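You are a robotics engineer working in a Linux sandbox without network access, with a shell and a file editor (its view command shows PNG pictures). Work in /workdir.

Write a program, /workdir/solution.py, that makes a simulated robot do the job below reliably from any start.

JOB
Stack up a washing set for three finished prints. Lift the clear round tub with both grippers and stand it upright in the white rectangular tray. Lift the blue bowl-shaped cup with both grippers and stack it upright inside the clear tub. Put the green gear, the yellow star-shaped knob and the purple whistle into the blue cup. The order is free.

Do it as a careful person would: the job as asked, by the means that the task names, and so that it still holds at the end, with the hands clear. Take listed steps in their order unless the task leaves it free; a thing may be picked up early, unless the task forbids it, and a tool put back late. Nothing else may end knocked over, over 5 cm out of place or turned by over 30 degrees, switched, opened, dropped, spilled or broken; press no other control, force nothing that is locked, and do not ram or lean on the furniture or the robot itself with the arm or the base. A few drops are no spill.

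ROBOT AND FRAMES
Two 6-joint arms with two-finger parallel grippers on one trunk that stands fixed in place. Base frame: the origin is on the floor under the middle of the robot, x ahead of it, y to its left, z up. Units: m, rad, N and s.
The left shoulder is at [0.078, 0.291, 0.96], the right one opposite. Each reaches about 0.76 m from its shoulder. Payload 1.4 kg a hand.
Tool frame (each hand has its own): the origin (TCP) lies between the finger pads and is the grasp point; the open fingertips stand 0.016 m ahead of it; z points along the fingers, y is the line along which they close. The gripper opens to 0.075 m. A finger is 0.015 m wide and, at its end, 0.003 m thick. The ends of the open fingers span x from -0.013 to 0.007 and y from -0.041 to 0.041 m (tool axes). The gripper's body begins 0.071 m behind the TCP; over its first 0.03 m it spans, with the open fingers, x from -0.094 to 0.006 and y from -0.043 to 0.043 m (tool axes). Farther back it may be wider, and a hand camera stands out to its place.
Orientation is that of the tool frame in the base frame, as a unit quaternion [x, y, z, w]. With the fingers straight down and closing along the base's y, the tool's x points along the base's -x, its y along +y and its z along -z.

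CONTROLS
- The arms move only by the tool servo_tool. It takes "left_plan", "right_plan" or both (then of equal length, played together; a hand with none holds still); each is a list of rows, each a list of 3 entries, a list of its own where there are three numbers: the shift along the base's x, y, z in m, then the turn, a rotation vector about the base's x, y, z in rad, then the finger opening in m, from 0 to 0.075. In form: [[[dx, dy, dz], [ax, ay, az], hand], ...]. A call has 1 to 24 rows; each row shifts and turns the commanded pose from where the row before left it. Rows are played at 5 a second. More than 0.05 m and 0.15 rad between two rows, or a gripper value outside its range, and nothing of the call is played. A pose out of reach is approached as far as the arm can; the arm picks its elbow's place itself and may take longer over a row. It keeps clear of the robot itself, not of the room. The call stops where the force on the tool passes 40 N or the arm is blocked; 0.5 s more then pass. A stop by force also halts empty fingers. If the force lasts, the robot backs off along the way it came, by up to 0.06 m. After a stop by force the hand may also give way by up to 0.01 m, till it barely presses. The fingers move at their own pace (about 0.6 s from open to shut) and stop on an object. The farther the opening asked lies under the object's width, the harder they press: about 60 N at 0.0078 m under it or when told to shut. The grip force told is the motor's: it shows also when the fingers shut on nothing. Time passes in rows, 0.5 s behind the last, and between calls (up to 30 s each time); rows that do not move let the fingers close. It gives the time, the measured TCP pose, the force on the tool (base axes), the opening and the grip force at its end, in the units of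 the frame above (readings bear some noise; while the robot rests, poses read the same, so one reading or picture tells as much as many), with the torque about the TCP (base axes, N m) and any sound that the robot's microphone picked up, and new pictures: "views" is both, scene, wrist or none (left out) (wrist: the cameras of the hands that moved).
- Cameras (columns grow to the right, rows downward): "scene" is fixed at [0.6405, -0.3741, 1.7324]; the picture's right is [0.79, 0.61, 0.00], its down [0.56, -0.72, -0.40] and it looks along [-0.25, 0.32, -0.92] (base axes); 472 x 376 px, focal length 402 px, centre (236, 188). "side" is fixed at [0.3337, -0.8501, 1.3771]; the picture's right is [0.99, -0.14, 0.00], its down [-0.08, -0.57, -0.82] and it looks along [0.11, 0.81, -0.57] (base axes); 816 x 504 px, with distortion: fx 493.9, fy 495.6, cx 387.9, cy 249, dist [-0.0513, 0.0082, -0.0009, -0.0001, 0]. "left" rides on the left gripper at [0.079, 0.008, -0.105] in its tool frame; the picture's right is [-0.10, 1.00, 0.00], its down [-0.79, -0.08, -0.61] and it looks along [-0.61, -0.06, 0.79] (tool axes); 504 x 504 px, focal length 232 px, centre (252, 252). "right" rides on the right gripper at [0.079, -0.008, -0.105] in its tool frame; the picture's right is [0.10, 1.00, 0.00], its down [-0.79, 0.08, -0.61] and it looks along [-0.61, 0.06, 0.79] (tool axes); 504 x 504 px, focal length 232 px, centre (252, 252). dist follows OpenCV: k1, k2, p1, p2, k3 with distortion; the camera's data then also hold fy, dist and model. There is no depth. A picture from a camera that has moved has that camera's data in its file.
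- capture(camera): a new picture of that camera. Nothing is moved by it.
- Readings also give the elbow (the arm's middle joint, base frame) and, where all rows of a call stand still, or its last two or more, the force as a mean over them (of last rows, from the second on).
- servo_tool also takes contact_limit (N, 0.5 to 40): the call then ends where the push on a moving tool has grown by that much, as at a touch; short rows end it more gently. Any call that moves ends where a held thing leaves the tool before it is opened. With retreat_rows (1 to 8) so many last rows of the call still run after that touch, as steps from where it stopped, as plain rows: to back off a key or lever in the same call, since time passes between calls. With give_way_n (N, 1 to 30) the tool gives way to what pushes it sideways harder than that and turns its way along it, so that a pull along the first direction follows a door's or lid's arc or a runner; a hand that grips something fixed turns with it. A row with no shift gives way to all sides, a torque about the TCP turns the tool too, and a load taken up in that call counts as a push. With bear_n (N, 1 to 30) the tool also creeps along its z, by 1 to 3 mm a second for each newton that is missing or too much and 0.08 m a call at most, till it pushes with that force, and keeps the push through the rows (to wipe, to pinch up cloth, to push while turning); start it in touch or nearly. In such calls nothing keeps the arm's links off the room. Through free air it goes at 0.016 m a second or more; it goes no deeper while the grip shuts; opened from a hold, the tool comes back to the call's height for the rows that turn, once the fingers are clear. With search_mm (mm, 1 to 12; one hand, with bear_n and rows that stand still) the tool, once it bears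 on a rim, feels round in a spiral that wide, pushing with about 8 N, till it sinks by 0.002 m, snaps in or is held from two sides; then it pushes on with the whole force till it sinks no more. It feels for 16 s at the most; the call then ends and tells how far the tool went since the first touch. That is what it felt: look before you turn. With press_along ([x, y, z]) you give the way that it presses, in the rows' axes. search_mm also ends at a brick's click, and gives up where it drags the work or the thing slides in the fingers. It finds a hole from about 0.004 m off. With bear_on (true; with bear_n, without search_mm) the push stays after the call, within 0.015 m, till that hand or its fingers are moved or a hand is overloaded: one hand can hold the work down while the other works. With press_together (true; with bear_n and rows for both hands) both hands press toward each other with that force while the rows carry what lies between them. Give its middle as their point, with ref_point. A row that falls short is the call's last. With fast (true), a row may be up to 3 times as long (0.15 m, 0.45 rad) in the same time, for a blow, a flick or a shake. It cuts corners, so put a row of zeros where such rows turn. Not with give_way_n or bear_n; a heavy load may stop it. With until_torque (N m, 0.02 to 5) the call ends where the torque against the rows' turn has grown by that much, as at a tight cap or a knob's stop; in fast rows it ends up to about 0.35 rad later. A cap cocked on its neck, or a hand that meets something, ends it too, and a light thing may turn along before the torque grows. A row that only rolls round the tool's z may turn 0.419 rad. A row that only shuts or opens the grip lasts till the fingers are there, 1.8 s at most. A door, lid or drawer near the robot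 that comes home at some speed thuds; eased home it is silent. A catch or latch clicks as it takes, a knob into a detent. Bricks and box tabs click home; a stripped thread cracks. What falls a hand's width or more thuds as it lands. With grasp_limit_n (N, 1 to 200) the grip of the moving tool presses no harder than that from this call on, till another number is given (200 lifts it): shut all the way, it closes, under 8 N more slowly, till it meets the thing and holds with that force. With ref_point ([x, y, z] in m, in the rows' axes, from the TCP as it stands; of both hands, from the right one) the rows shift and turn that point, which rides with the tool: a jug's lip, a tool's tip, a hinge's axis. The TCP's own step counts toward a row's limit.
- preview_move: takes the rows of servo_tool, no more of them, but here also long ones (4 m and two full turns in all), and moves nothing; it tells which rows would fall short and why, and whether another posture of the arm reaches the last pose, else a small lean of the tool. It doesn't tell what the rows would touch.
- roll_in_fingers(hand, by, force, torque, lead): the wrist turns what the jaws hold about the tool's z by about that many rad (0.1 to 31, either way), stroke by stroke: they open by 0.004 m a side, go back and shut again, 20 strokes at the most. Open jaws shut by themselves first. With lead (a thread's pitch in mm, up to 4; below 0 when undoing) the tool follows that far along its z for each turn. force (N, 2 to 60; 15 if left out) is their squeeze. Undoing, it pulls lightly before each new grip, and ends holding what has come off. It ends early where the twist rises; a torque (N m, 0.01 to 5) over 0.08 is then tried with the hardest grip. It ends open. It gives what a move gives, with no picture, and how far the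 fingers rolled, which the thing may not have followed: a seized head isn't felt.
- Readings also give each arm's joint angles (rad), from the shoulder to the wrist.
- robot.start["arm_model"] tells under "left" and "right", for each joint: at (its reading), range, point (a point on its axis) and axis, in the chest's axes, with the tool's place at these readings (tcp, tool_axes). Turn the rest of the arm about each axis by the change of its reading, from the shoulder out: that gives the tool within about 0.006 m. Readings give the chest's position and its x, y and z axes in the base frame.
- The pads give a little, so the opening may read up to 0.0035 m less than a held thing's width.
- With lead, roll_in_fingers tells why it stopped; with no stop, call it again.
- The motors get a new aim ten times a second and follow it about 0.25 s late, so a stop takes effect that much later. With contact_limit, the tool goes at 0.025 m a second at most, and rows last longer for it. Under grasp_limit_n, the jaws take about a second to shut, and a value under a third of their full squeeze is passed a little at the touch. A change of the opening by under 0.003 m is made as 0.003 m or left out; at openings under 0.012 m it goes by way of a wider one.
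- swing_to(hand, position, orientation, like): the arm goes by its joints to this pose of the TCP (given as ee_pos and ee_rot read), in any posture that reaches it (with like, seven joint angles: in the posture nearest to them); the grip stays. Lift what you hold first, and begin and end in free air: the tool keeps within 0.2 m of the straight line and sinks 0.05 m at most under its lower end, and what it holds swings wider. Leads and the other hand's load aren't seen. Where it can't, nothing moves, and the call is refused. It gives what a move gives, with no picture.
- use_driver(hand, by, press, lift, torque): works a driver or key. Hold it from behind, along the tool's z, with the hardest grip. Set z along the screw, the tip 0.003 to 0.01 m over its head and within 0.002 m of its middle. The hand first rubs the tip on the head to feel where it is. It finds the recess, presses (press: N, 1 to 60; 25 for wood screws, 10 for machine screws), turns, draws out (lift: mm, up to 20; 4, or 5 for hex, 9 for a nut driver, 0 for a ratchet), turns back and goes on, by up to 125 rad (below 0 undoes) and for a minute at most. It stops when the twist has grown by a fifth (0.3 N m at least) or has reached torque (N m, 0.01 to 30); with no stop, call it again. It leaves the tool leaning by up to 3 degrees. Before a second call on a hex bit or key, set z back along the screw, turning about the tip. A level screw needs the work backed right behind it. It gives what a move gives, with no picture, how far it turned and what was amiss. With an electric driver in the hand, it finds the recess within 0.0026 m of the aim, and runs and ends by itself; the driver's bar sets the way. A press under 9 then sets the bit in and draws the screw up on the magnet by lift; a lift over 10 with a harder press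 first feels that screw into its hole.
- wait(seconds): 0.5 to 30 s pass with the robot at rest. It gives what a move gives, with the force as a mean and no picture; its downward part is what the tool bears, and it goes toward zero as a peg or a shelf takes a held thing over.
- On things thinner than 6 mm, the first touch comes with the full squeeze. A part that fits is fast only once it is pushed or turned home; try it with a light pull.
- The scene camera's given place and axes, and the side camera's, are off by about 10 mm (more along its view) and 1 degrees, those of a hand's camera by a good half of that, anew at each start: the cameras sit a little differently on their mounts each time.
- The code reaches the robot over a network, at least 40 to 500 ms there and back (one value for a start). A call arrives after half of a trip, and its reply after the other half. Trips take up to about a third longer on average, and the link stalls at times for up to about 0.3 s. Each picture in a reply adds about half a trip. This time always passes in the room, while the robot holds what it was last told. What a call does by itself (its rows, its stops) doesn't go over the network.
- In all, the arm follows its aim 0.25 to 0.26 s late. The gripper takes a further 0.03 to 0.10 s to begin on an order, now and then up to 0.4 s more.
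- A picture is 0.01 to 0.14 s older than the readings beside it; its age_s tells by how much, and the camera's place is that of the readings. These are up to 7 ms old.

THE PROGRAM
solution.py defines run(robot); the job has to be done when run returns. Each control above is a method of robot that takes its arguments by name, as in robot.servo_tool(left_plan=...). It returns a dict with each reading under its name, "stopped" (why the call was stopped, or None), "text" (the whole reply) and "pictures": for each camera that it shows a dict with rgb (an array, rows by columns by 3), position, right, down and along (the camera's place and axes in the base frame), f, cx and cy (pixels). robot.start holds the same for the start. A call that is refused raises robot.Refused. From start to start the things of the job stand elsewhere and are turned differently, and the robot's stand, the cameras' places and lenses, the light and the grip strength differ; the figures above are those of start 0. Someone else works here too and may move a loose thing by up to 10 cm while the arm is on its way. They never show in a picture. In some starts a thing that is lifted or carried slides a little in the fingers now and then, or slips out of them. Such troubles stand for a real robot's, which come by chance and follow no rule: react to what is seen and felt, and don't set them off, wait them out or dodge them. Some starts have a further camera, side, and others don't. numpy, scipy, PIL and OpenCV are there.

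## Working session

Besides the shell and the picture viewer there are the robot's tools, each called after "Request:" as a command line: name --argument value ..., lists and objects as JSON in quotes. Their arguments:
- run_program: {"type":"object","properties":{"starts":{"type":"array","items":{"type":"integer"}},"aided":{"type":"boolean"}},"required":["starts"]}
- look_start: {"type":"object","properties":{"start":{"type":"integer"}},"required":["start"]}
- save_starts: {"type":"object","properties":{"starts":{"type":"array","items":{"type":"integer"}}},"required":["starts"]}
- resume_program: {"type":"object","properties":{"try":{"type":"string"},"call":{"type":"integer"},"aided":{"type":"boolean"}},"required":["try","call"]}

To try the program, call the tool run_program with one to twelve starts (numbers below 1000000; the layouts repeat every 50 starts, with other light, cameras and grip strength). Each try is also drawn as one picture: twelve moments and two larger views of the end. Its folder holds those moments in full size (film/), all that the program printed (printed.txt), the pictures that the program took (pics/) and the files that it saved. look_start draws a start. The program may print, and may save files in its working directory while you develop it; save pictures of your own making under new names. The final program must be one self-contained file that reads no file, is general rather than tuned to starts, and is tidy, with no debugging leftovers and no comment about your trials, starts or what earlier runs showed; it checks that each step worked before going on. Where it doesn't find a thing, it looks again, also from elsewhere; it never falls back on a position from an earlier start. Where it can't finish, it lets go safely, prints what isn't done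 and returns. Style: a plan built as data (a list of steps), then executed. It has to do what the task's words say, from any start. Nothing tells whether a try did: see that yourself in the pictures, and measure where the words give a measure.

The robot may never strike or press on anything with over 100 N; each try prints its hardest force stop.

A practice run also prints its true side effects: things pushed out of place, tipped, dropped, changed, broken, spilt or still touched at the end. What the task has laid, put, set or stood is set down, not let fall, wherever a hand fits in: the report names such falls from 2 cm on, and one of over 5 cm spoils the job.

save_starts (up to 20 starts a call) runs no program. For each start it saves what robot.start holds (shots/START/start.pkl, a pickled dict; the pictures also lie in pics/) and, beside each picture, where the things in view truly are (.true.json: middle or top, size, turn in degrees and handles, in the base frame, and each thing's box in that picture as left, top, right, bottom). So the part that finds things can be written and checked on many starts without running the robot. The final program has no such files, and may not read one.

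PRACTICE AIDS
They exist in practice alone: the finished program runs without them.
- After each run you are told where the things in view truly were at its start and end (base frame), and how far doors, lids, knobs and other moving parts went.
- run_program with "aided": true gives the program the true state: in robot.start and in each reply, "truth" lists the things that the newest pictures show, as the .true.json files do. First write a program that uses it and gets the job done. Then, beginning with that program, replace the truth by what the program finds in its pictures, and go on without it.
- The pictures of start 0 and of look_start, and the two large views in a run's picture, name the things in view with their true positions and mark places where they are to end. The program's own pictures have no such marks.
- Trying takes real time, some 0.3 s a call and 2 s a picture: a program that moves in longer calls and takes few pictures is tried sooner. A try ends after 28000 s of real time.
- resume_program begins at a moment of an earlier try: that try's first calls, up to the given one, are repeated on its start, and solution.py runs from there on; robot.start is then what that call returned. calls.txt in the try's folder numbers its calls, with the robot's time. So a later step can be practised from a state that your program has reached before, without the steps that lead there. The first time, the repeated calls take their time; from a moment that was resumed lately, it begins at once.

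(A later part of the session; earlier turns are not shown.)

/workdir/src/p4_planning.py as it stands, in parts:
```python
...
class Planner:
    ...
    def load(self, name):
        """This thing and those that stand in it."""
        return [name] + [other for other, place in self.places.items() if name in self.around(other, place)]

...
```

```bash
cd /workdir && python3 dev/show.py 013_start0 1 | head -9; python3 dev/show.py 013_start7 2 | awk '$1>=125 && $1<=235' | cut -c1-130; cat > dev/calls.py <<'EOF'
import sys,pickle,glob,numpy as np
np.set_printoptions(precision=3,suppress=True,linewidth=200)
log=pickle.load(open(glob.glob(f'/workdir/runs/{sys.argv[1]}')[0]+'/log.pkl','rb')); c=0
for n,kw,r in log[1:]:
    if n.startswith('note'): continue
    c+=1
    if int(sys.argv[2])<=c<=int(sys.argv[3]):
        if n!='servo_tool': print(c,n,kw); continue
        print(c,r['time_s'],*[f"{h[0]} n{len(kw[h+'_plan'])} d{np.sum([x[0] for x in kw[h+'_plan']],0)} op{kw[h+'_plan'][-1][2]:.3f} at{np.array(r[h+'_ee_pos'])} gap{r[h+'_finger_gap']} F{r[h+'_grasp_force']} f{r[h+'_force']}" for h in('left','right') if h+'_plan' in kw],r['stopped'] or '',r.get('sound') or '')
EOF

```

```text
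== /workdir/runs/013_start0
16 32s carry gear [0.442 0.085]->[0.579 0.175] z3 T0 ['l h-50 t25 l0'] c0.1
29      release at [0.576, 0.175, 0.763] foot 4 tilt 0 gap [0.0169]
34 66s carry whistle [0.464 0.192]->[0.578 0.176] z19 T0 ['l h-30 t25 l0'] c0.1
50      release at [0.572, 0.18, 0.78] foot 22 tilt 0 gap [0.0234]
55 102s carry knob [ 0.466 -0.14 ]->[0.578 0.176] z33 T0 ['l h-50 t35 l0'] c0.6
74      release at [0.579, 0.178, 0.801] foot 37 tilt 0 gap [0.0385]
96   !! not found: knob
114   !! not found: knob
125    confirm tub
126        left  MISS tray tub
127        right  MISS tray tub
128        scene tra[-7  9] MISS tub
128   !! the tub does not show where it was
133      release at [0.522, 0.078, 0.781] foot -1 tilt 2 gap [0.0035, 0.0026]
138        scene cup[-7  4] tra[-7  9] tub[-7  5] MISS gear knob whistle
138 323s slide tub [ 0.541 -0.115]->[ 0.545 -0.055] z0 T0 ['r h-68 t20 l3'] c0.0
139    confirm tub
140        right tra[-7  9] tub[-7  5] MISS cup
145      release at [0.553, -0.064, 0.796] foot 0 tilt 1 gap [0.0042]
150        scene cup[-7  4] tra[-7  8] tub[-7  4] MISS gear knob whistle
150 352s carry cup [0.515 0.08 ]->[ 0.551 -0.061] z19 T15 ['l h-30 t35 l-7', 'r h-7 t25 l12'] c8.8
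152    confirm cup
153        left cup[-7  3] MISS tray tub
154        right cup[-7  4] tub[-7  3] MISS tray
160    confirm tub
161        left tub[-6  3] MISS tray
162        right tub[-6  2] MISS tray
168      release at [0.556, -0.065, 0.799] foot 17 tilt 1 gap [0.0035, 0.0032]
173        scene cup[-6  3] tra[-7  7] tub[-8  4] MISS gear knob whistle
173 400s slide tray [ 0.556 -0.318]->[ 0.545 -0.235] z0 T0 ['r h4 t15 l0'] c0.0
175    confirm tray
176        right cup[-6  5] tra[-8  5] tub[-8  3] 
181      release at [0.554, -0.243, 0.77] foot 0 tilt 0 gap [0.0026]
186        scene cup[-6  4] tra[-8  4] tub[-8  3] MISS gear knob whistle
186 429s carry tub [ 0.547 -0.063]->[ 0.512 -0.241] z3 T0 ['l h-30 t60 l-3', 'r h-15 t20 l3'] c3.0
188    confirm tub
189        left tra[-7  4] MISS cup tub
190        right cup[-5  4] tra[-8  3] tub[-8  3] 
197   !! stopped in row 8 (right hand): the held thing left the tool; the commanded pose is now the measured one
204      release at [0.548, -0.063, 0.795] foot 0 tilt 0 gap [0.0022, 0.0]
209        scene kno[-6  3] tra[-8  4] MISS cup gear tub whistle
211        right tra[-8  3] MISS cup knob tub
213        right tra[-8  3] MISS cup knob tub
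216        left  MISS cup knob tray tub
218        left  MISS cup knob tray tub
220        left tra[-8  3] MISS cup knob tub
223        right tra[-10   1] MISS cup knob tub
225        right tra[-10   1] MISS cup knob tub
227        right  MISS cup knob tray tub
228   !! not found: cup
229        scene kno[-8  1] tra[-10   1] MISS cup gear tub whistle
231        right kno[40 29] tra[-10   1] MISS cup tub
233        right kno[39 29] tra[-10   1] MISS cup tub
```

```bash
cd /workdir && python3 dev/calls.py 013_start0 58 78 | cut -c1-170; python3 dev/calls.py 013_start7 191 206 | cut -c1-270; python3 dev/show.py 013_start7 2 | awk '$1>=105 && $1<=125' | cut -c1-130; python3 dev/rp.py 013_start7:all:126:127:128:209 013_start7:tub:189:190:209:211
```

```text
58 capture {'camera': 'left'}
59 111.9 l n4 d[-0.002 -0.006 -0.02 ] op0.040 at[ 0.458 -0.138  0.816] gap0.0403 F0.0 f[1.3, -0.9, 1.1]  
60 113.6 l n5 d[ 0.001  0.002 -0.036] op0.040 at[ 0.459 -0.137  0.782] gap0.0403 F0.0 f[1.0, -0.9, 1.0]  
61 114.7 l n2 d[ 0.002 -0.003  0.012] op0.040 at[ 0.459 -0.138  0.78 ] gap0.0403 F0.1 f[0.2, -1.0, -1.7]  
62 115.8 l n2 d[ 0.001 -0.001  0.005] op0.040 at[ 0.46  -0.137  0.782] gap0.0403 F0.1 f[5.8, -7.5, -3.7]  
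63 117.3 l n3 d[0. 0. 0.] op0.000 at[ 0.459 -0.138  0.781] gap0.0385 F21.5 f[1.8, -1.0, -0.7]  
64 120.8 l n14 d[-0.002  0.004  0.097] op0.000 at[ 0.458 -0.135  0.889] gap0.0385 F22.3 f[0.9, -0.2, -0.3]  
65 122.0 l n2 d[ 0.    -0.002  0.006] op0.000 at[ 0.459 -0.138  0.901] gap0.0385 F22.7 f[3.9, -2.4, 0.9]  
66 123.2 l n2 d[0.001 0.001 0.005] op0.000 at[ 0.459 -0.136  0.894] gap0.0385 F21.7 f[8.2, -10.4, -0.3]  
67 128.7 l n24 d[ 0.112  0.31  -0.01 ] op0.000 at[0.57  0.172 0.892] gap0.0385 F21.6 f[-7.3, 0.8, -1.1]  
68 129.8 l n2 d[0.002 0.006 0.   ] op0.000 at[0.573 0.178 0.892] gap0.0385 F22.3 f[-0.7, -1.1, 0.1]  
69 capture {'camera': 'left'}
70 131.3 l n2 d[-0.001  0.005  0.001] op0.000 at[0.573 0.182 0.889] gap0.0385 F21.8 f[2.5, -0.1, -0.3]  
71 132.4 l n2 d[-0.004 -0.002 -0.013] op0.000 at[0.57  0.181 0.886] gap0.0385 F21.6 f[2.1, -0.5, 2.3]  
72 135.3 l n11 d[ 0.001  0.    -0.076] op0.000 at[0.575 0.181 0.813] gap0.0385 F21.8 f[1.5, 0.1, 2.9]  
73 136.4 l n2 d[-0.003 -0.    -0.004] op0.000 at[0.575 0.18  0.812] gap0.0385 F21.8 f[3.3, -1.3, 4.2]  
74 capture {'camera': 'scene'}
75 138.0 l n3 d[0. 0. 0.] op0.024 at[0.576 0.18  0.812] gap0.0385 F21.6 f[2.5, 0.3, 2.9]  
76 140.0 l n6 d[ 0.012 -0.001  0.052] op0.024 at[0.574 0.181 0.838] gap0.0385 F22.5 f[0.0, -0.6, -2.5]  
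77 141.5 l n4 d[-0.002  0.001  0.042] op0.024 at[0.574 0.182 0.881] gap0.0385 F22.5 f[-0.7, -0.6, -1.7]  
78 145.4 l n16 d[-0.331  0.153  0.112] op0.024 at[0.246 0.334 1.005] gap0.0385 F21.4 f[1.9, -0.1, 1.0]  
191 440.1 l n4 d[ 0.001 -0.    -0.023] op0.028 at[ 0.577 -0.013  0.885] gap0.0282 F0.0 f[-0.3, 0.2, 1.0] r n4 d[-0.001 -0.001 -0.024] op0.028 at[ 0.537 -0.116  0.885] gap0.0275 F0.1 f[2.7, 0.3, 2.1]  
192 442.1 l n5 d[-0.     0.    -0.036] op0.028 at[ 0.578 -0.013  0.849] gap0.0282 F0.1 f[0.4, -0.3, 2.1] r n5 d[-0.001 -0.001 -0.038] op0.028 at[ 0.537 -0.115  0.851] gap0.0275 F0.0 f[4.1, 1.4, 0.8]  
193 444.8 l n3 d[0. 0. 0.] op0.000 at[ 0.578 -0.015  0.85 ] gap0.0026 F29.9 f[0.0, -0.8, 0.9] r n3 d[0. 0. 0.] op0.000 at[ 0.536 -0.114  0.849] gap0.0042 F29.0 f[-4.6, -1.3, 0.4]  
194 447.4 l n8 d[ 0.003 -0.001  0.08 ] op0.000 at[ 0.575 -0.013  0.905] gap0.0026 F30.0 f[-0.6, 0.0, -3.3] r n8 d[0.002 0.    0.067] op0.000 at[ 0.533 -0.114  0.903] gap0.0042 F28.8 f[-1.4, -0.7, -1.8]  
195 448.8 l n2 d[ 0.003 -0.001  0.006] op0.000 at[ 0.577 -0.013  0.911] gap0.0026 F30.0 f[-1.9, 0.7, -2.8] r n2 d[ 0.004 -0.001  0.014] op0.000 at[ 0.536 -0.115  0.909] gap0.0042 F29.5 f[-7.9, -3.3, -4.9]  
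196 450.2 r n2 d[-0.003  0.001 -0.002] op0.000 at[ 0.535 -0.114  0.91 ] gap0.0042 F29.3 f[5.4, 2.1, -0.6]  
197 453.1 l n15 d[-0.044 -0.177 -0.023] op0.000 at[ 0.552 -0.101  0.897] gap0.0026 F29.8 f[0.4, -0.6, -0.2] r n15 d[-0.036 -0.183 -0.007] op0.000 at[ 0.517 -0.211  0.91 ] gap0.0 F45.3 f[-1.5, -0.7, -0.5] stopped in row 8 (right hand): the held thing left the tool; the c
198 456.2 r n10 d[0.    0.    0.045] op0.000 at[ 0.517 -0.21   0.958] gap0.0 F44.6 f[-4.0, -0.9, -1.4]  
199 459.5 r n12 d[-0.262 -0.121  0.043] op0.000 at[ 0.259 -0.331  0.999] gap0.0 F44.3 f[1.7, 0.3, 1.6]  
200 461.1 l n3 d[ 0.001 -0.001  0.024] op0.000 at[ 0.55  -0.099  0.897] gap0.0026 F30.2 f[4.8, -3.2, -3.1]  
201 464.4 l n11 d[ 0.019  0.093 -0.008] op0.000 at[ 0.566 -0.007  0.891] gap0.0026 F29.5 f[4.3, -2.3, -2.3]  
202 465.8 l n2 d[ 0.006 -0.003  0.018] op0.000 at[ 0.571 -0.01   0.907] gap0.0026 F29.7 f[3.6, -2.4, -3.6]  
203 468.7 l n9 d[-0.008  0.003 -0.092] op0.000 at[ 0.571 -0.012  0.849] gap0.0022 F29.9 f[-1.2, -0.1, 2.9]  
204 capture {'camera': 'scene'}
205 471.6 l n3 d[0. 0. 0.] op0.028 at[ 0.571 -0.012  0.85 ] gap0.0282 F0.1 f[-1.2, -1.1, 1.0] r n3 d[0. 0. 0.] op0.028 at[ 0.258 -0.331  0.999] gap0.0282 F0.1 f[1.6, 1.1, 0.1]  
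206 473.9 l n6 d[ 0.003 -0.003  0.051] op0.028 at[ 0.57  -0.012  0.878] gap0.0282 F0.1 f[0.0, 0.1, -2.7] r n6 d[0.004 0.    0.029] op0.028 at[ 0.258 -0.331  1.028] gap0.0282 F0.0 f[-2.9, 0.6, -2.6]  
105    confirm tub
106        right tra[-7 10] tub[-7  5] MISS cup
111      release at [0.54, -0.066, 0.796] foot 0 tilt 1 gap [0.0026]
116        scene cup[-7  4] tra[-7 10] tub[-7  5] MISS gear knob whistle
116 272s carry cup [0.515 0.082]->[ 0.538 -0.062] z20 T15 ['l h-30 t35 l-7', 'r h-7 t30 l12'] c9.3
118    confirm cup
119        left cup[-7  4] MISS tray tub
120        right cup[-7  4] MISS tray tub
125    confirm tub
```

View /workdir/v/a.png

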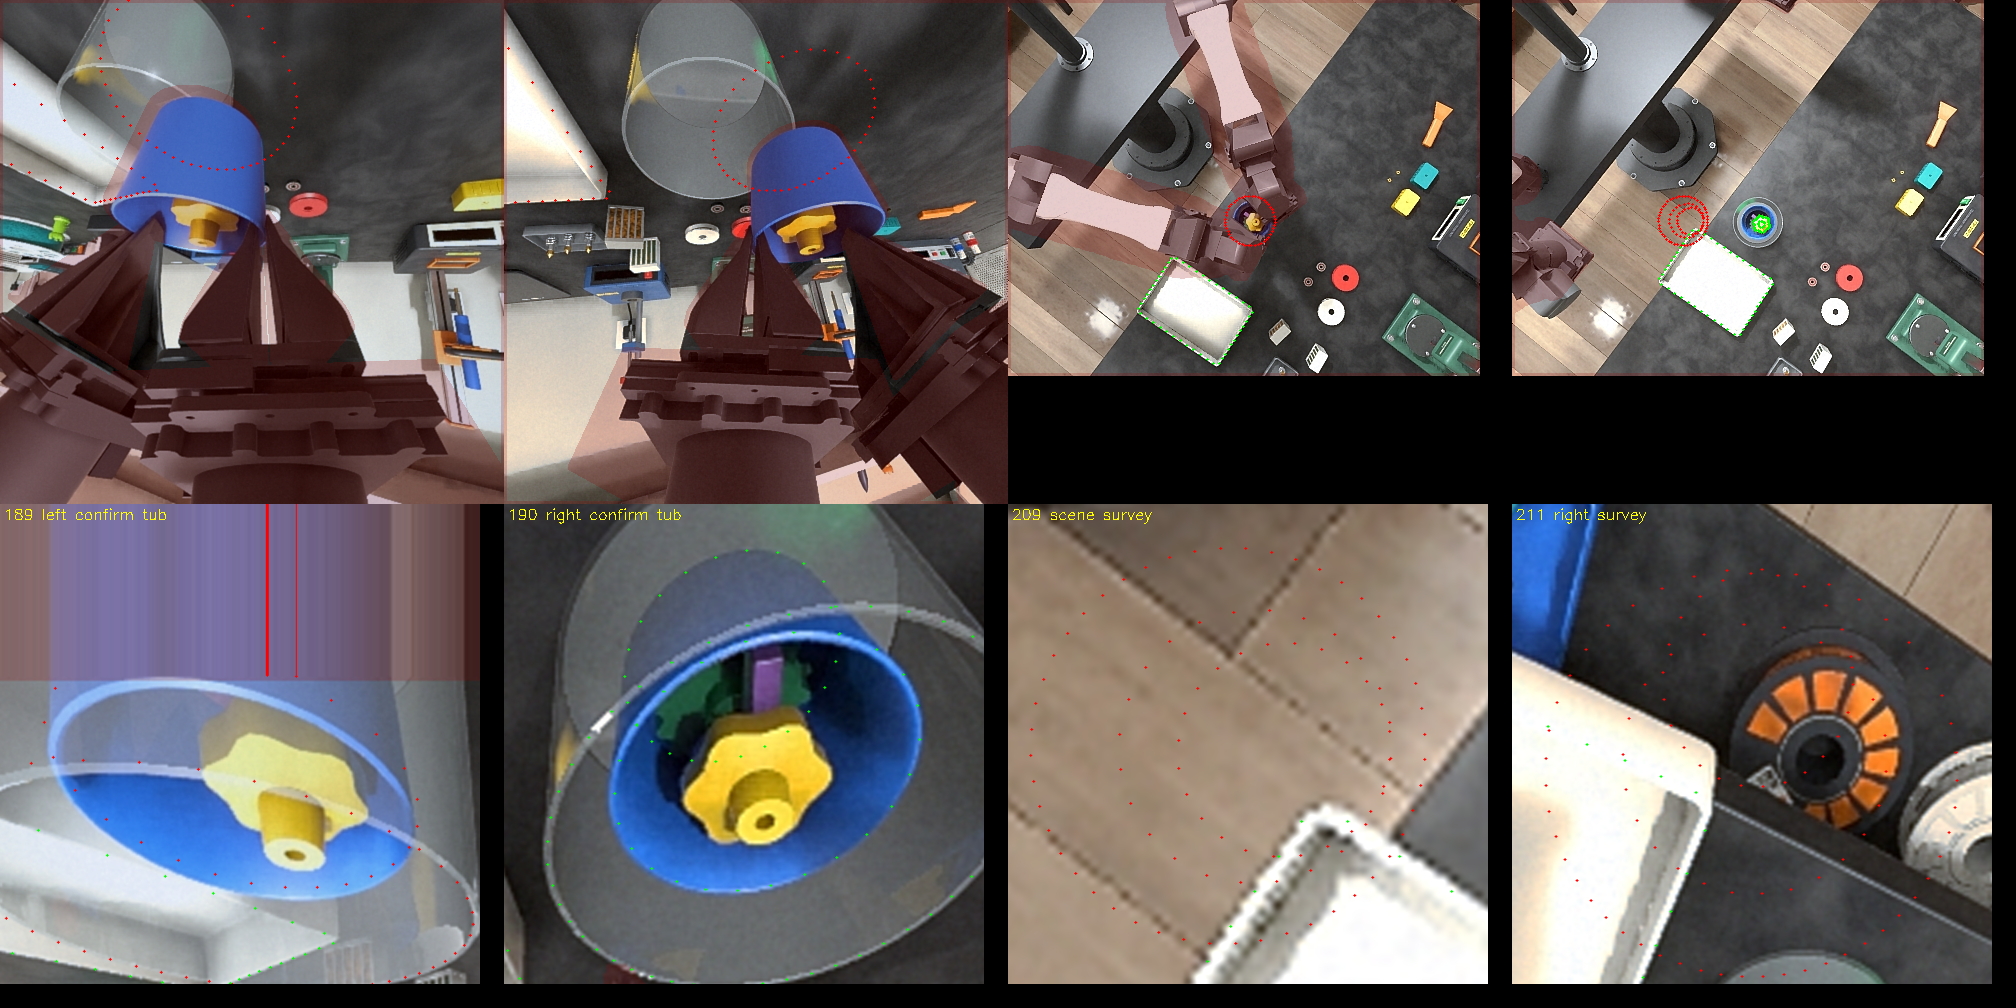

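```bash
cd /workdir && wc -l src/*.py && cat build.sh && cat src/p1_geometry.py
```

```text
  224 src/p1_geometry.py
  358 src/p2_vision.py
  144 src/p3_model.py
  358 src/p4_planning.py
  143 src/p5_motion.py
  306 src/p6_job.py
 1533 total
cd /workdir; cat src/p[1-6]_*.py > solution.py; [ "$1" = final ] || cat dev/rec.py >> solution.py; python3 -c "import solution" && wc -l solution.py
"""Stack a washing set: three prints into the cup, the cup into the tub, the tub into the tray.

The cameras and the arms' joint readings are calibrated against each other while the robot works.
The cup and the tub are lifted by their rims with both grippers. What only one arm can reach is
first slid nearer on the bench; the tray is slid back to its place afterwards.
"""
import itertools
from dataclasses import dataclass, replace

import cv2
import numpy as np
from scipy.ndimage import map_coordinates
from scipy.spatial.transform import Rotation

# ---------------------------------------------------------------- geometry

deg = np.radians
UP = np.array([0.0, 0.0, 1.0])
BENCH = 0.75
SIDE = {"left": 1, "right": -1}
OTHER = {"left": "right", "right": "left"}

UPPER_ARM, FOREARM, WRIST_LINK, FOREARM_BEND = 0.264, 0.25224, 0.074, 0.2402
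WRIST_TO_TCP = np.array([0.044, 0.0, 0.1663])
JOINT_MIN = np.array([-2.583, -1.536, 0.035, -1.536, 0.035, -2.059])
JOINT_MAX = np.array([3.019, 2.059, 3.054, 1.536, 3.107, 2.059])
FULL_GAP = 0.075

# A finger's outline along the tool's z: its thickness at the front edge, and its back edge.
FINGER_FRONT, FINGER_TIP = 0.006, 0.016
FINGER_THICKNESS = ([-0.054, -0.048, -0.040, -0.028, -0.016, -0.008, 0.0, 0.008, 0.015],
                    [0.0244, 0.0223, 0.019, 0.014, 0.0088, 0.0065, 0.0053, 0.0038, 0.0026])
FINGER_BACK = ([-0.06, -0.04, -0.025, -0.01, 0.0, 0.008, 0.015],
               [-0.065, -0.0446, -0.0333, -0.0243, -0.0176, -0.0106, -0.0042])
TIP_CORNER = np.array([FINGER_FRONT, 0.0, FINGER_TIP])
HAND_CAMERA = np.array([0.085, 0.0, -0.11])


def turn(vector):
    """Rotation matrices of rotation vectors (..., 3)."""
    vector = np.asarray(vector, float)
    matrices = Rotation.from_rotvec(vector.reshape(-1, 3)).as_matrix()
    return matrices.reshape(vector.shape[:-1] + (3, 3))


def about(axis, angle):
    """Rotation matrices about the base axis with this index."""
    return turn(np.asarray(angle, float)[..., None] * np.eye(3)[axis])


def turn_between(start, end):
    return Rotation.from_matrix(end @ np.swapaxes(start, -1, -2)).as_rotvec()


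def between(start, end, t):
    """The poses at these fractions of the straight way from one pose to another."""
    return start[0] + t[:, None] * (end[0] - start[0]), turn(t[:, None] * turn_between(start[1], end[1])) @ start[1]


def heading_of(vector):
    return np.arctan2(vector[..., 1], vector[..., 0])


def level(angle):
    """Horizontal unit vectors with these headings."""
    angle = np.asarray(angle, float)
    return np.stack([np.cos(angle), np.sin(angle), np.zeros_like(angle)], -1)


def wrap(angle, period=2 * np.pi):
    return (angle + period / 2) % period - period / 2


def dot(a, b):
    return (a * b).sum(-1)


def norm(vector):
    return np.sqrt(dot(vector, vector))


def attitude(heading, tilt, lean=0.0):
    """Tool axes: fingers down, tilted forward along the heading, then leant about the heading."""
    return about(2, heading) @ about(0, lean) @ about(1, -np.asarray(tilt)) @ np.diag([-1.0, 1.0, -1.0])


def shoulder(hand):
    return np.array([0.06, 0.3 * SIDE[hand], 0.96])


def arm_chain(hand, q):
    """TCP, tool axes, the centres of shoulder, elbow and both wrist joints, and joint 5's axis."""
    side = SIDE[hand]
    q = np.moveaxis(np.asarray(q, float), -1, 0)
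    out = level(-side * q[0])

    def link(angle):
        return np.sin(angle)[..., None] * out + np.cos(angle)[..., None] * UP

    pitch = q[1] + q[2] + q[3]
    root = shoulder(hand) + 0.02 * out
    elbow = root + UPPER_ARM * link(q[1])
    fourth = elbow + FOREARM * link(q[1] + q[2] - FOREARM_BEND)
    wrist = fourth + WRIST_LINK * link(pitch)
    axes = about(2, -side * q[0]) @ about(1, pitch) @ about(0, side * (np.pi / 2 - q[4])) @ about(2, -side * q[5])
    return wrist + axes @ WRIST_TO_TCP, axes, (root, elbow, fourth, wrist), link(pitch - np.pi / 2)


def forward(hand, q):
    return arm_chain(hand, q)[:2]


def inverse(hand, position, axes):
    """Joint angles for tool poses, and how much stretch the arm has left there (m)."""
    side = SIDE[hand]
    to_wrist = position - axes @ WRIST_TO_TCP - shoulder(hand)
    azimuth = heading_of(to_wrist)
    out = level(azimuth)
    along, tool_x = axes[..., 2], axes[..., 0]
    pitch = np.arctan2(dot(along, out), along[..., 2]) % (2 * np.pi)
    sin, cos = np.sin(pitch)[..., None], np.cos(pitch)[..., None]
    link, fifth = sin * out + cos * UP, sin * UP - cos * out
    q5 = np.pi / 2 + side * np.arctan2(dot(np.cross(link, along), fifth), dot(link, along))
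    q6 = -side * np.arctan2(dot(np.cross(-fifth, tool_x), along), dot(-fifth, tool_x))
    span = to_wrist - 0.02 * out - WRIST_LINK * link
    length = norm(span)
    bend = np.arccos(np.clip((length ** 2 - UPPER_ARM ** 2 - FOREARM ** 2) / (2 * UPPER_ARM * FOREARM), -1, 1))
    q2 = (np.arctan2(dot(span, out), span[..., 2])
          - np.arctan2(FOREARM * np.sin(bend), UPPER_ARM + FOREARM * np.cos(bend)))
    q3 = bend + FOREARM_BEND
    return np.stack([-side * azimuth, q2, q3, pitch - q2 - q3, q5, q6], -1), UPPER_ARM + FOREARM - length


def ring(radius, height, count=48, centre=(0.0, 0.0)):
    return radius * level(np.arange(count) * 2 * np.pi / count) + [centre[0], centre[1], height]


def prism(outline, height):
    outline = np.asarray(outline, float)
    return np.vstack([outline, outline + height * UP])


@dataclass(frozen=True)
class Thing:
    """A thing standing on the bench: the corners of its shape about its foot, and its bounds."""
    corners: np.ndarray
    radius: float
    height: float
    period: float = 1e-6  # the turn after which it looks the same

    @property
    def yaws(self):
        return np.arange(0, self.period, deg(20))


def knob_outline():
    angles = np.arange(72) * np.pi / 36
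    return (0.0202 + 0.0018 * np.cos(6 * angles))[:, None] * level(angles)


TRAY_HALF = np.array([0.12, 0.08])
WHISTLE_BODY = np.array([0.013, 0.0, 0.0])
THINGS = {
    "gear": Thing(np.vstack([prism(ring(0.0246, 0), 0.008), ring(0.009, 0.018, 24)]), 0.025, 0.018),
    "knob": Thing(np.vstack([prism(knob_outline(), 0.011), ring(0.008, 0.026, 24)]), 0.022, 0.026, deg(60)),
    "whistle": Thing(np.vstack([prism(ring(0.012, 0, 24, WHISTLE_BODY), 0.016),
                                prism([[-0.025, 0.004, 0], [-0.025, 0.012, 0]], 0.016),
                                ring(0.004, 0.009, 12, (0.027, 0.0))]), 0.028, 0.016, deg(360)),
    "cup": Thing(np.vstack([ring(0.042, 0.06), ring(0.0348, 0)]), 0.042, 0.06),
    "tub": Thing(np.vstack([ring(0.06, 0.09), ring(0.056, 0)]), 0.06, 0.09),
    "tray": Thing(prism([[x * TRAY_HALF[0], y * TRAY_HALF[1], 0] for x in (-1, 1) for y in (-1, 1)], 0.04),
                  0.144, 0.04, deg(180)),
}
PRINTS = ("gear", "whistle", "knob")


def placed(points, place):
    """Points of a thing in the base frame, for its place (x, y, yaw)."""
    cos, sin = np.cos(place[2]), np.sin(place[2])
    return points @ np.array([[cos, sin, 0], [-sin, cos, 0], [0, 0, 1]]) + foot(place)


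def foot(place):
    return np.array([place[0], place[1], BENCH])


def finger_edges(side, opening, z):
    """Points at these depths on a finger's inner front, outer front and inner back edge."""
    inner, front = np.full(len(z), side * opening / 2), np.full(len(z), FINGER_FRONT)
    return (np.c_[front, inner, z], np.c_[front, inner + side * np.interp(z, *FINGER_THICKNESS), z],
            np.c_[np.interp(z, *FINGER_BACK), inner, z])


def gripper_parts(opening):
    """Points on the two fingers and on the gripper's body, in the tool frame."""
    fingers = [np.vstack(finger_edges(side, opening, np.linspace(-0.06, FINGER_TIP, 20))) for side in (-1, 1)]
    half = max(0.043, opening / 2 + 0.026)
    body = itertools.product(np.linspace(-0.094, 0.006, 5), np.linspace(-half, half, 5), (-0.071, -0.1))
    return fingers + [np.array(list(body))]


def hand_points(opening):
    """Points on all of a hand that may touch the room: its gripper and its camera."""
    return np.vstack([*gripper_parts(opening), HAND_CAMERA + list(itertools.product((-0.02, 0.02), repeat=3))])


def loss(residuals):
    """What the robust fit below minimises."""
    return 1.5 ** 2 * np.log1p((residuals / 1.5) ** 2).sum()


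def fit(misfit, mean, covariance, start=None, scales=(8, 4, 2, 1.5, 1.5)):
    """Robust least squares with a Gaussian prior: the estimate, its covariance and its misfits."""
    prior = np.linalg.inv(covariance)
    estimate = np.array(mean if start is None else start, float)
    for scale in scales:
        residuals = misfit(estimate)
        slopes = np.array([misfit(estimate + step) - residuals for step in 1e-5 * np.eye(len(estimate))]) / 1e-5
        weighted = slopes / (1 + (residuals / scale) ** 2)
        information = prior + weighted @ slopes.T
        estimate -= np.linalg.solve(information, weighted @ residuals + prior @ (estimate - mean))
    return estimate, np.linalg.inv(information), misfit(estimate)
```

```bash
cd /workdir && cat src/p2_vision.py
```

```text
# ---------------------------------------------------------------- finding things in a picture

DIRECTIONS = level(np.arange(24) * np.pi / 12)[:, :2]
WORKSPACE = np.array([[0.2, -0.7], [1.0, 0.7]])
CLUTTER_CELL = 0.004


@dataclass(frozen=True)
class Camera:
    position: np.ndarray
    axes: np.ndarray
    focal: float
    centre: np.ndarray

    @classmethod
    def of(cls, picture):
        axes = Rotation.from_matrix(np.c_[picture["right"], picture["down"], picture["along"]]).as_matrix()
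        return cls(np.array(picture["position"], float), axes, picture["f"],
                   np.array([picture["cx"], picture["cy"]]) - 0.5)

    def nudged(self, error):
        return replace(self, position=self.position + error[:3], axes=turn(error[3:]) @ self.axes)

    def riding_on(self, position, axes):
        return replace(self, position=position + axes @ self.position, axes=axes @ self.axes)

    def depth(self, points):
        return (points - self.position) @ self.axes[:, 2]

    def project(self, points):
        seen = (points - self.position) @ self.axes
        return seen[..., :2] / np.maximum(seen[..., 2:], 1e-3) * self.focal + self.centre

    def on_plane(self, pixel, height):
        ray = self.axes @ np.r_[(pixel - self.centre) / self.focal, 1]
        return self.position + ray * (height - self.position[2]) / min(ray[2], -1e-3)

    def blur(self, points):
        """How exactly, in pixels, a modelled outline can be expected to show at these points."""
        return np.hypot(1.0, 0.0009 * self.focal / np.maximum(self.depth(points), 0.03))


@dataclass(frozen=True)
class Colour:
    """A range of hues, the least saturations to try, and channel weights that set it off from the bench."""
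    hues: tuple
    saturations: tuple
    weights: tuple


COLOURS = {
    "cup": Colour((195, 240), (0.22, 0.45), (-1, 0, 1)),
    "gear": Colour((105, 166), (0.15, 0.35), (-0.3, 1, -0.2)),
    "knob": Colour((38, 75), (0.1, 0.45), (0.5, 0.5, -0.6)),
    "whistle": Colour((255, 320), (0.15, 0.35), (0.5, -1, 0.5)),
}
FLOOR_HUES = (10, 50)


def sample(image, pixels, outside):
    return map_coordinates(image, [pixels[..., 1], pixels[..., 0]], order=1, cval=outside)


def fill_hull(mask, pixels):
    cv2.fillConvexPoly(mask, cv2.convexHull(np.clip(pixels, -5000, 5000).astype(np.int32)), 1)


def hull_area(pixels):
    return cv2.contourArea(cv2.convexHull(pixels.astype(np.float32)))


def cover_arm(mask, camera, hand, q, opening):
    """Mark the pixels that this arm may hide."""
    position, axes, joints, _ = arm_chain(hand, q)
    for part in gripper_parts(opening):
        points = position + part @ axes.T
        if camera.depth(points).min() > 0.02:
            fill_hull(mask, camera.project(points))
    motor, lens = position + axes @ [-0.044, 0, -0.12], position + axes @ HAND_CAMERA
    links = [*zip(joints, joints[1:], (0.05, 0.065, 0.06)), (joints[-1], motor, 0.04), (motor, lens, 0.02)]
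    for start, end, radius in links:
        centres = np.linspace(start, end, 12)
        for pixel, depth in zip(camera.project(centres), camera.depth(centres)):
            if depth > 1.5 * radius:
                cv2.circle(mask, tuple(pixel.astype(int).tolist()), int(radius * camera.focal / depth), 1, -1)


class Picture:
    """A white-balanced picture, and which of its pixels the robot or what it holds may hide."""

    def __init__(self, rgb, hidden):
        self.rgb = rgb.astype(np.float32)
        low, high = self.rgb.min(2), self.rgb.max(2)
        grey = self.rgb[(low > 0.72 * high) & (high > 25) & (high < 150)].sum(0) + 1
        gain = 1 + (grey.mean() / grey - 1) * np.clip((255 - high[..., None]) / 40, 0, 1)
        self.rgb *= gain
        self.hsv = cv2.cvtColor(cv2.GaussianBlur(self.rgb, (0, 0), 0.8) / 255, cv2.COLOR_RGB2HSV)
        self.light = np.log(cv2.GaussianBlur(self.rgb.mean(2), (0, 0), 0.6) + 15)
        self.hidden = cv2.dilate(np.pad(hidden[1:-1, 1:-1], 1, constant_values=1), np.ones((5, 5))).astype(np.float32)

    def shows(self, pixels):
        return sample(self.hidden, pixels, 1) < 0.5

    def within(self, hues, saturation):
        hue = self.hsv[..., 0]
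        return np.uint8((hue > hues[0]) & (hue < hues[1]) & (self.hsv[..., 1] > saturation) & (self.hsv[..., 2] > 0.11))

    def patches(self, name):
        """The outlines of the patches that have this thing's colour, to a quarter of a pixel."""
        strength = self.rgb @ np.float32(COLOURS[name].weights)
        for saturation in COLOURS[name].saturations:
            _, labels, boxes, _ = cv2.connectedComponentsWithStats(self.within(COLOURS[name].hues, saturation))
            for label in np.flatnonzero(boxes[1:, 4] >= 20) + 1:
                corner = np.maximum(boxes[label, :2] - 5, 0)
                end = boxes[label, :2] + boxes[label, 2:4] + 5
                window = np.s_[corner[1]:end[1], corner[0]:end[0]]
                own = np.uint8(labels[window] == label)
                near = cv2.dilate(own, np.ones((3, 3))) > 0
                if near.all():
                    continue
                excess = np.maximum(strength[window] - np.median(strength[window][~near]), 0) * near
                peak = np.maximum(cv2.dilate(cv2.blur(excess, (2, 2)), np.ones((5, 5))), 8)
                share = np.maximum(excess / peak, cv2.erode(own, np.ones((3, 3))))
                fine = np.uint8(cv2.resize(share, None, fx=4, fy=4) > 0.5)
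                outlines = cv2.findContours(fine, cv2.RETR_EXTERNAL, cv2.CHAIN_APPROX_SIMPLE)[0]
                if outlines:
                    yield (max(outlines, key=cv2.contourArea)[:, 0] + 0.5) / 4 - 0.5 + corner


@dataclass(frozen=True)
class Sighting:
    """A thing in a picture: its place, and its misfits as a function of camera and place."""
    place: np.ndarray
    misfit: callable
    quality: float


def agreement(residuals, expected, oversize=0.0):
    """1 if as many outline points as expected fit exactly, but for a common oversize; 0 if none fits."""
    return np.exp(-(residuals - np.clip(np.median(residuals), -oversize, oversize)) ** 2).sum() / expected


def match_patch(picture, camera, name, outline):
    """The thing's best fit to the extents of a colour patch, or None if it cannot be this thing."""
    thing = THINGS[name]
    centre = camera.on_plane((outline.min(0) + outline.max(0)) / 2, BENCH + thing.height / 2)
    if (centre[:2] < WORKSPACE[0]).any() or (centre[:2] > WORKSPACE[1]).any():
        return None
    if not 0.35 < hull_area(outline) / hull_area(camera.project(thing.corners + foot(centre))) < 1.7:
        return None
    extents = outline @ DIRECTIONS.T
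    shown = picture.shows(outline[extents.argmax(0)])
    if shown.sum() < 11:
        return None
    directions, extents, blur = DIRECTIONS[shown], extents.max(0)[shown], camera.blur(centre)
    blur *= max(1, (thing.radius / 0.025) ** 0.5)

    def misfit(lens, place):
        return ((lens.project(placed(thing.corners, place)) @ directions.T).max(0) - extents) / blur

    def refined(start, scales):
        place, _, residuals = fit(lambda place: misfit(camera, place), start, np.diag([0.05, 0.05, 0.3]) ** 2,
                                  scales=scales)
        return Sighting(place, misfit, agreement(residuals, max(len(residuals), 15), 0.5))

    rough = min((refined(np.r_[centre[:2], yaw], (30, 6)) for yaw in thing.yaws),
                key=lambda found: loss(misfit(camera, found.place)))
    return refined(rough.place, (3, 1.5, 1.5))


def cup_mouth(picture, camera, place):
    """The pixels that look into a cup at this place."""
    mouth, rim = np.zeros(picture.light.shape, np.uint8), foot(place) + ring(THINGS["cup"].radius, THINGS["cup"].height)
    if camera.depth(rim).min() > 0.02:
        fill_hull(mouth, camera.project(rim))
    return mouth


def share_in_cup(picture, camera, place, name):
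    """The share of the cup's mouth that has this print's colour."""
    mouth = cup_mouth(picture, camera, place)
    coloured = picture.within(COLOURS[name].hues, 0.25) * mouth * (picture.hidden == 0)
    return cv2.morphologyEx(np.uint8(coloured), cv2.MORPH_OPEN, np.ones((3, 3))).sum() / max(mouth.sum(), 400)


def strongest(picture, pixels, normals, reach, respond, length=0.0):
    """Where along its normal each pixel meets the strongest response, and that response.

    With a length, a response has to last for that many pixels along the outline.
    """
    offsets = np.arange(-reach, reach + 0.1, 0.25)
    aside = np.unique(np.linspace(-length, length, 5) / 2)[:, None, None, None] * (normals[:, None, ::-1] * [1, -1])
    along = pixels[:, None] + offsets[:, None] * normals[:, None] + aside
    responses = respond(lambda shift: sample(picture.light, along + (shift * normals.T).T[:, None], 0))
    responses = (responses.min(0) + np.median(responses, axis=0)) / 2
    best = responses.argmax(1)
    inner = (best > 0) & (best < len(offsets) - 1)
    return pixels + offsets[best, None] * normals, responses.max(1) * inner


def normals_of(pixels, ahead, beside):
    """Unit normals to an outline, given pixels ahead on it and pixels to the side that they are to face."""
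    normals = (ahead - pixels)[:, ::-1] * [1, -1]
    return normals * (np.sign(dot(normals, beside - pixels)) / (norm(normals) + 1e-9))[:, None]


@dataclass(frozen=True)
class Rim:
    """Points on a rim, the outward direction at each, and how it stands out across its width."""
    points: np.ndarray
    outward: np.ndarray
    respond: callable
    coarseness: float


def tray_rim():
    outward = level(np.repeat(np.arange(4) * np.pi / 2, 12))
    along = np.tile(np.linspace(-0.9, 0.9, 12), 4)[:, None] * np.cross(UP, outward)
    return (outward + along) * np.r_[TRAY_HALF, 0] + 0.04 * UP, outward


def bright_line(light):
    return light(0) - np.maximum(light(1), light(-1) - 0.03)


def drop_in_light(light):
    return (light(-0.6) - light(0.6)) / 7


RIMS = {"tub": Rim(ring(0.059, 0.0895), ring(1.0, 0.0), bright_line, 1), "tray": Rim(*tray_rim(), drop_in_light, 2)}


def trace_rim(picture, camera, name, place):
    """Fit a rim near this place, or return None."""
    def misfit(lens, at):
        return (dot(lens.project(placed(rim.points, at)) - met, normals) / blur)[good]

    rim = RIMS[name]
    for slack in (0.008, 0.005, 0.003):
        points = placed(rim.points, place)
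        pixels = camera.project(points)
        ahead, beside = (camera.project(placed(rim.points + 0.002 * way, place))
                         for way in (np.cross(UP, rim.outward), rim.outward))
        normals = normals_of(pixels, ahead, beside)
        scales = camera.focal / np.maximum(camera.depth(points), 0.06)
        width, scale = np.maximum(1.5, 0.0018 * scales), np.median(scales)
        met, response = strongest(picture, pixels, normals, 1 + slack * scale,
                                  lambda light: rim.respond(lambda shift: light(shift * width)), 3 + 0.005 * scale)
        shown = picture.shows(pixels) & picture.shows(met)
        good, blur = shown & (response > 0.02), camera.blur(points) * rim.coarseness
        if good.sum() < 10:
            return None
        place, _, residuals = fit(lambda at: misfit(camera, at), place, np.diag([0.01, 0.01, 0.1]) ** 2,
                                  scales=(3, 2, 1.5))
    return Sighting(place, misfit, agreement(1.4 * residuals, max(shown.sum(), 24), 1.0))


def bench_grid(step, height):
    x, y = (np.arange(low, high, step) for low, high in WORKSPACE.T)
    return np.stack(np.broadcast_arrays(x[:, None], y, height), -1)


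def likely_rims(picture, camera, name):
    """The few places anywhere on the bench where this rim shows best."""
    def at(offset):
        row, column = np.rint(offset[:2] / step).astype(int) + 45
        return light[row:row + grid.shape[0], column:column + grid.shape[1]]

    def score(yaw):
        points, outward = (vectors @ about(2, yaw).T for vectors in (rim.points, rim.outward))
        return sum(np.fmax(np.minimum(rim.respond(lambda shift: at(point + 2.5 * step * shift * way)), 0.08), 0)
                   for point, way in zip(points, outward))

    rim = RIMS[name]
    step, yaws = 0.002 * rim.coarseness, np.arange(0, THINGS[name].period, deg(5))
    grid = bench_grid(step, BENCH + rim.points[0, 2])
    pixels = camera.project(grid)
    light = np.pad(np.where(picture.shows(pixels), sample(picture.light, pixels, 0), np.nan), 45,
                   constant_values=np.nan).astype(np.float32)
    scores = np.array([score(yaw) for yaw in yaws])
    best = scores.max(0)
    peaks = np.argwhere(best == cv2.dilate(best, np.ones((9, 9))))
    peaks = peaks[np.argsort(-best[tuple(peaks.T)])[:3]]
    return [np.r_[grid[row, column, :2], yaws[scores[:, row, column].argmax()]] for row, column in peaks]


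@dataclass(frozen=True)
class Bench:
    """The bench's front edge, and for each cell the distance to the nearest thing that has no part in the job."""
    inward: np.ndarray
    edge: float
    clutter: np.ndarray

    def from_edge(self, points):
        return points @ self.inward - self.edge

    def from_clutter(self, points):
        cells = np.clip(((points[..., :2] - WORKSPACE[0]) / CLUTTER_CELL).astype(int), 0,
                        np.array(self.clutter.shape) - 1)
        return self.clutter[cells[..., 0], cells[..., 1]]


def find_edge(picture, camera, places):
    """The line that best parts the wooden floor from the bench, a little before the nearest thing."""
    cells = bench_grid(CLUTTER_CELL, BENCH)
    cells = cells[picture.shows(camera.project(cells))]
    floor = sample(picture.within(FLOOR_HUES, 0.12), camera.project(cells), 0) - 0.4
    lines = []
    for inward in level(deg(np.arange(-70, 71))):
        nearest = min(foot(place) @ inward for place in places.values())
        rows = np.clip((cells @ inward - nearest + 0.15) / 0.002, 0, 75).astype(int)
        votes = np.cumsum(np.bincount(rows, floor, 76))[:75]
        lines.append((votes.max(), inward, nearest - 0.148 + 0.002 * votes.argmax()))
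    votes, inward, edge = max(lines, key=lambda line: line[0])
    return (inward, edge) if votes > 50 else (level(0.0), min(place[0] for place in places.values()))


def map_bench(picture, camera, places):
    inward, edge = find_edge(picture, camera, places)
    busy = np.uint8((cv2.morphologyEx(picture.light, cv2.MORPH_GRADIENT, np.ones((3, 3))) > 0.33)
                    | (picture.hsv[..., 1] > 0.25))
    ours = np.zeros_like(busy)
    for name, place in places.items():
        fill_hull(ours, camera.project(placed(THINGS[name].corners, place)))
    busy[(cv2.dilate(ours, np.ones((9, 9))) > 0) | (cv2.dilate(picture.hidden, np.ones((9, 9))) > 0)] = 0
    grid = bench_grid(CLUTTER_CELL, BENCH + 0.01)
    cells = np.uint8(sample(busy, camera.project(grid), 0) * (grid @ inward > edge + 0.02))
    _, labels, boxes, _ = cv2.connectedComponentsWithStats(cv2.morphologyEx(cells, cv2.MORPH_CLOSE, np.ones((3, 3))))
    clear = (labels == 0) | (boxes[labels, 4] <= 8)
    return Bench(inward, edge, np.minimum(cv2.distanceTransform(np.uint8(clear), cv2.DIST_L2, 5) * CLUTTER_CELL, 1))


def fit_mount(picture, mount, opening):
    """A hand camera's true place in the tool frame, from its dark fingers before a lighter ground."""
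    z = np.linspace(-0.04, 0.012, 24)
    points, ahead, beside = [], [], []
    for side in (-1, 1):
        for edge, facing in ((1, side), (2, -side)):
            points.append(finger_edges(side, opening, z)[edge])
            ahead.append(finger_edges(side, opening, z + 0.002)[edge])
            beside.append(points[-1] + [0, 0.002 * facing, 0])
        points.append(np.tile([0.005, side * (opening / 2 + 0.001), FINGER_TIP], (4, 1)))
        ahead.append(points[-1] + [0, 0.002, 0])
        beside.append(points[-1] + [0, 0, 0.002])
    points, ahead, beside = np.vstack(points), np.vstack(ahead), np.vstack(beside)
    error, spread = np.zeros(6), np.diag([0.006] * 3 + [deg(0.35)] * 3) ** 2
    for reach in (26, 16, 10, 6, 3, 2):
        camera = mount.nudged(error)
        pixels = camera.project(points)
        normals = normals_of(pixels, camera.project(ahead), camera.project(beside))
        met, response = strongest(picture, pixels, normals, reach,
                                  lambda light: (np.exp(light(0.75)) - np.exp(light(-0.75))) / np.exp(light(-3)))
        good = response > 0.25
        error, _, residuals = fit(lambda e: dot(mount.nudged(e).project(points) - met, normals)[good],
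                                  np.zeros(6), spread, error, scales=[max(0.5, reach / 5)] * 3)
    return mount.nudged(error), agreement(residuals, len(points))
```

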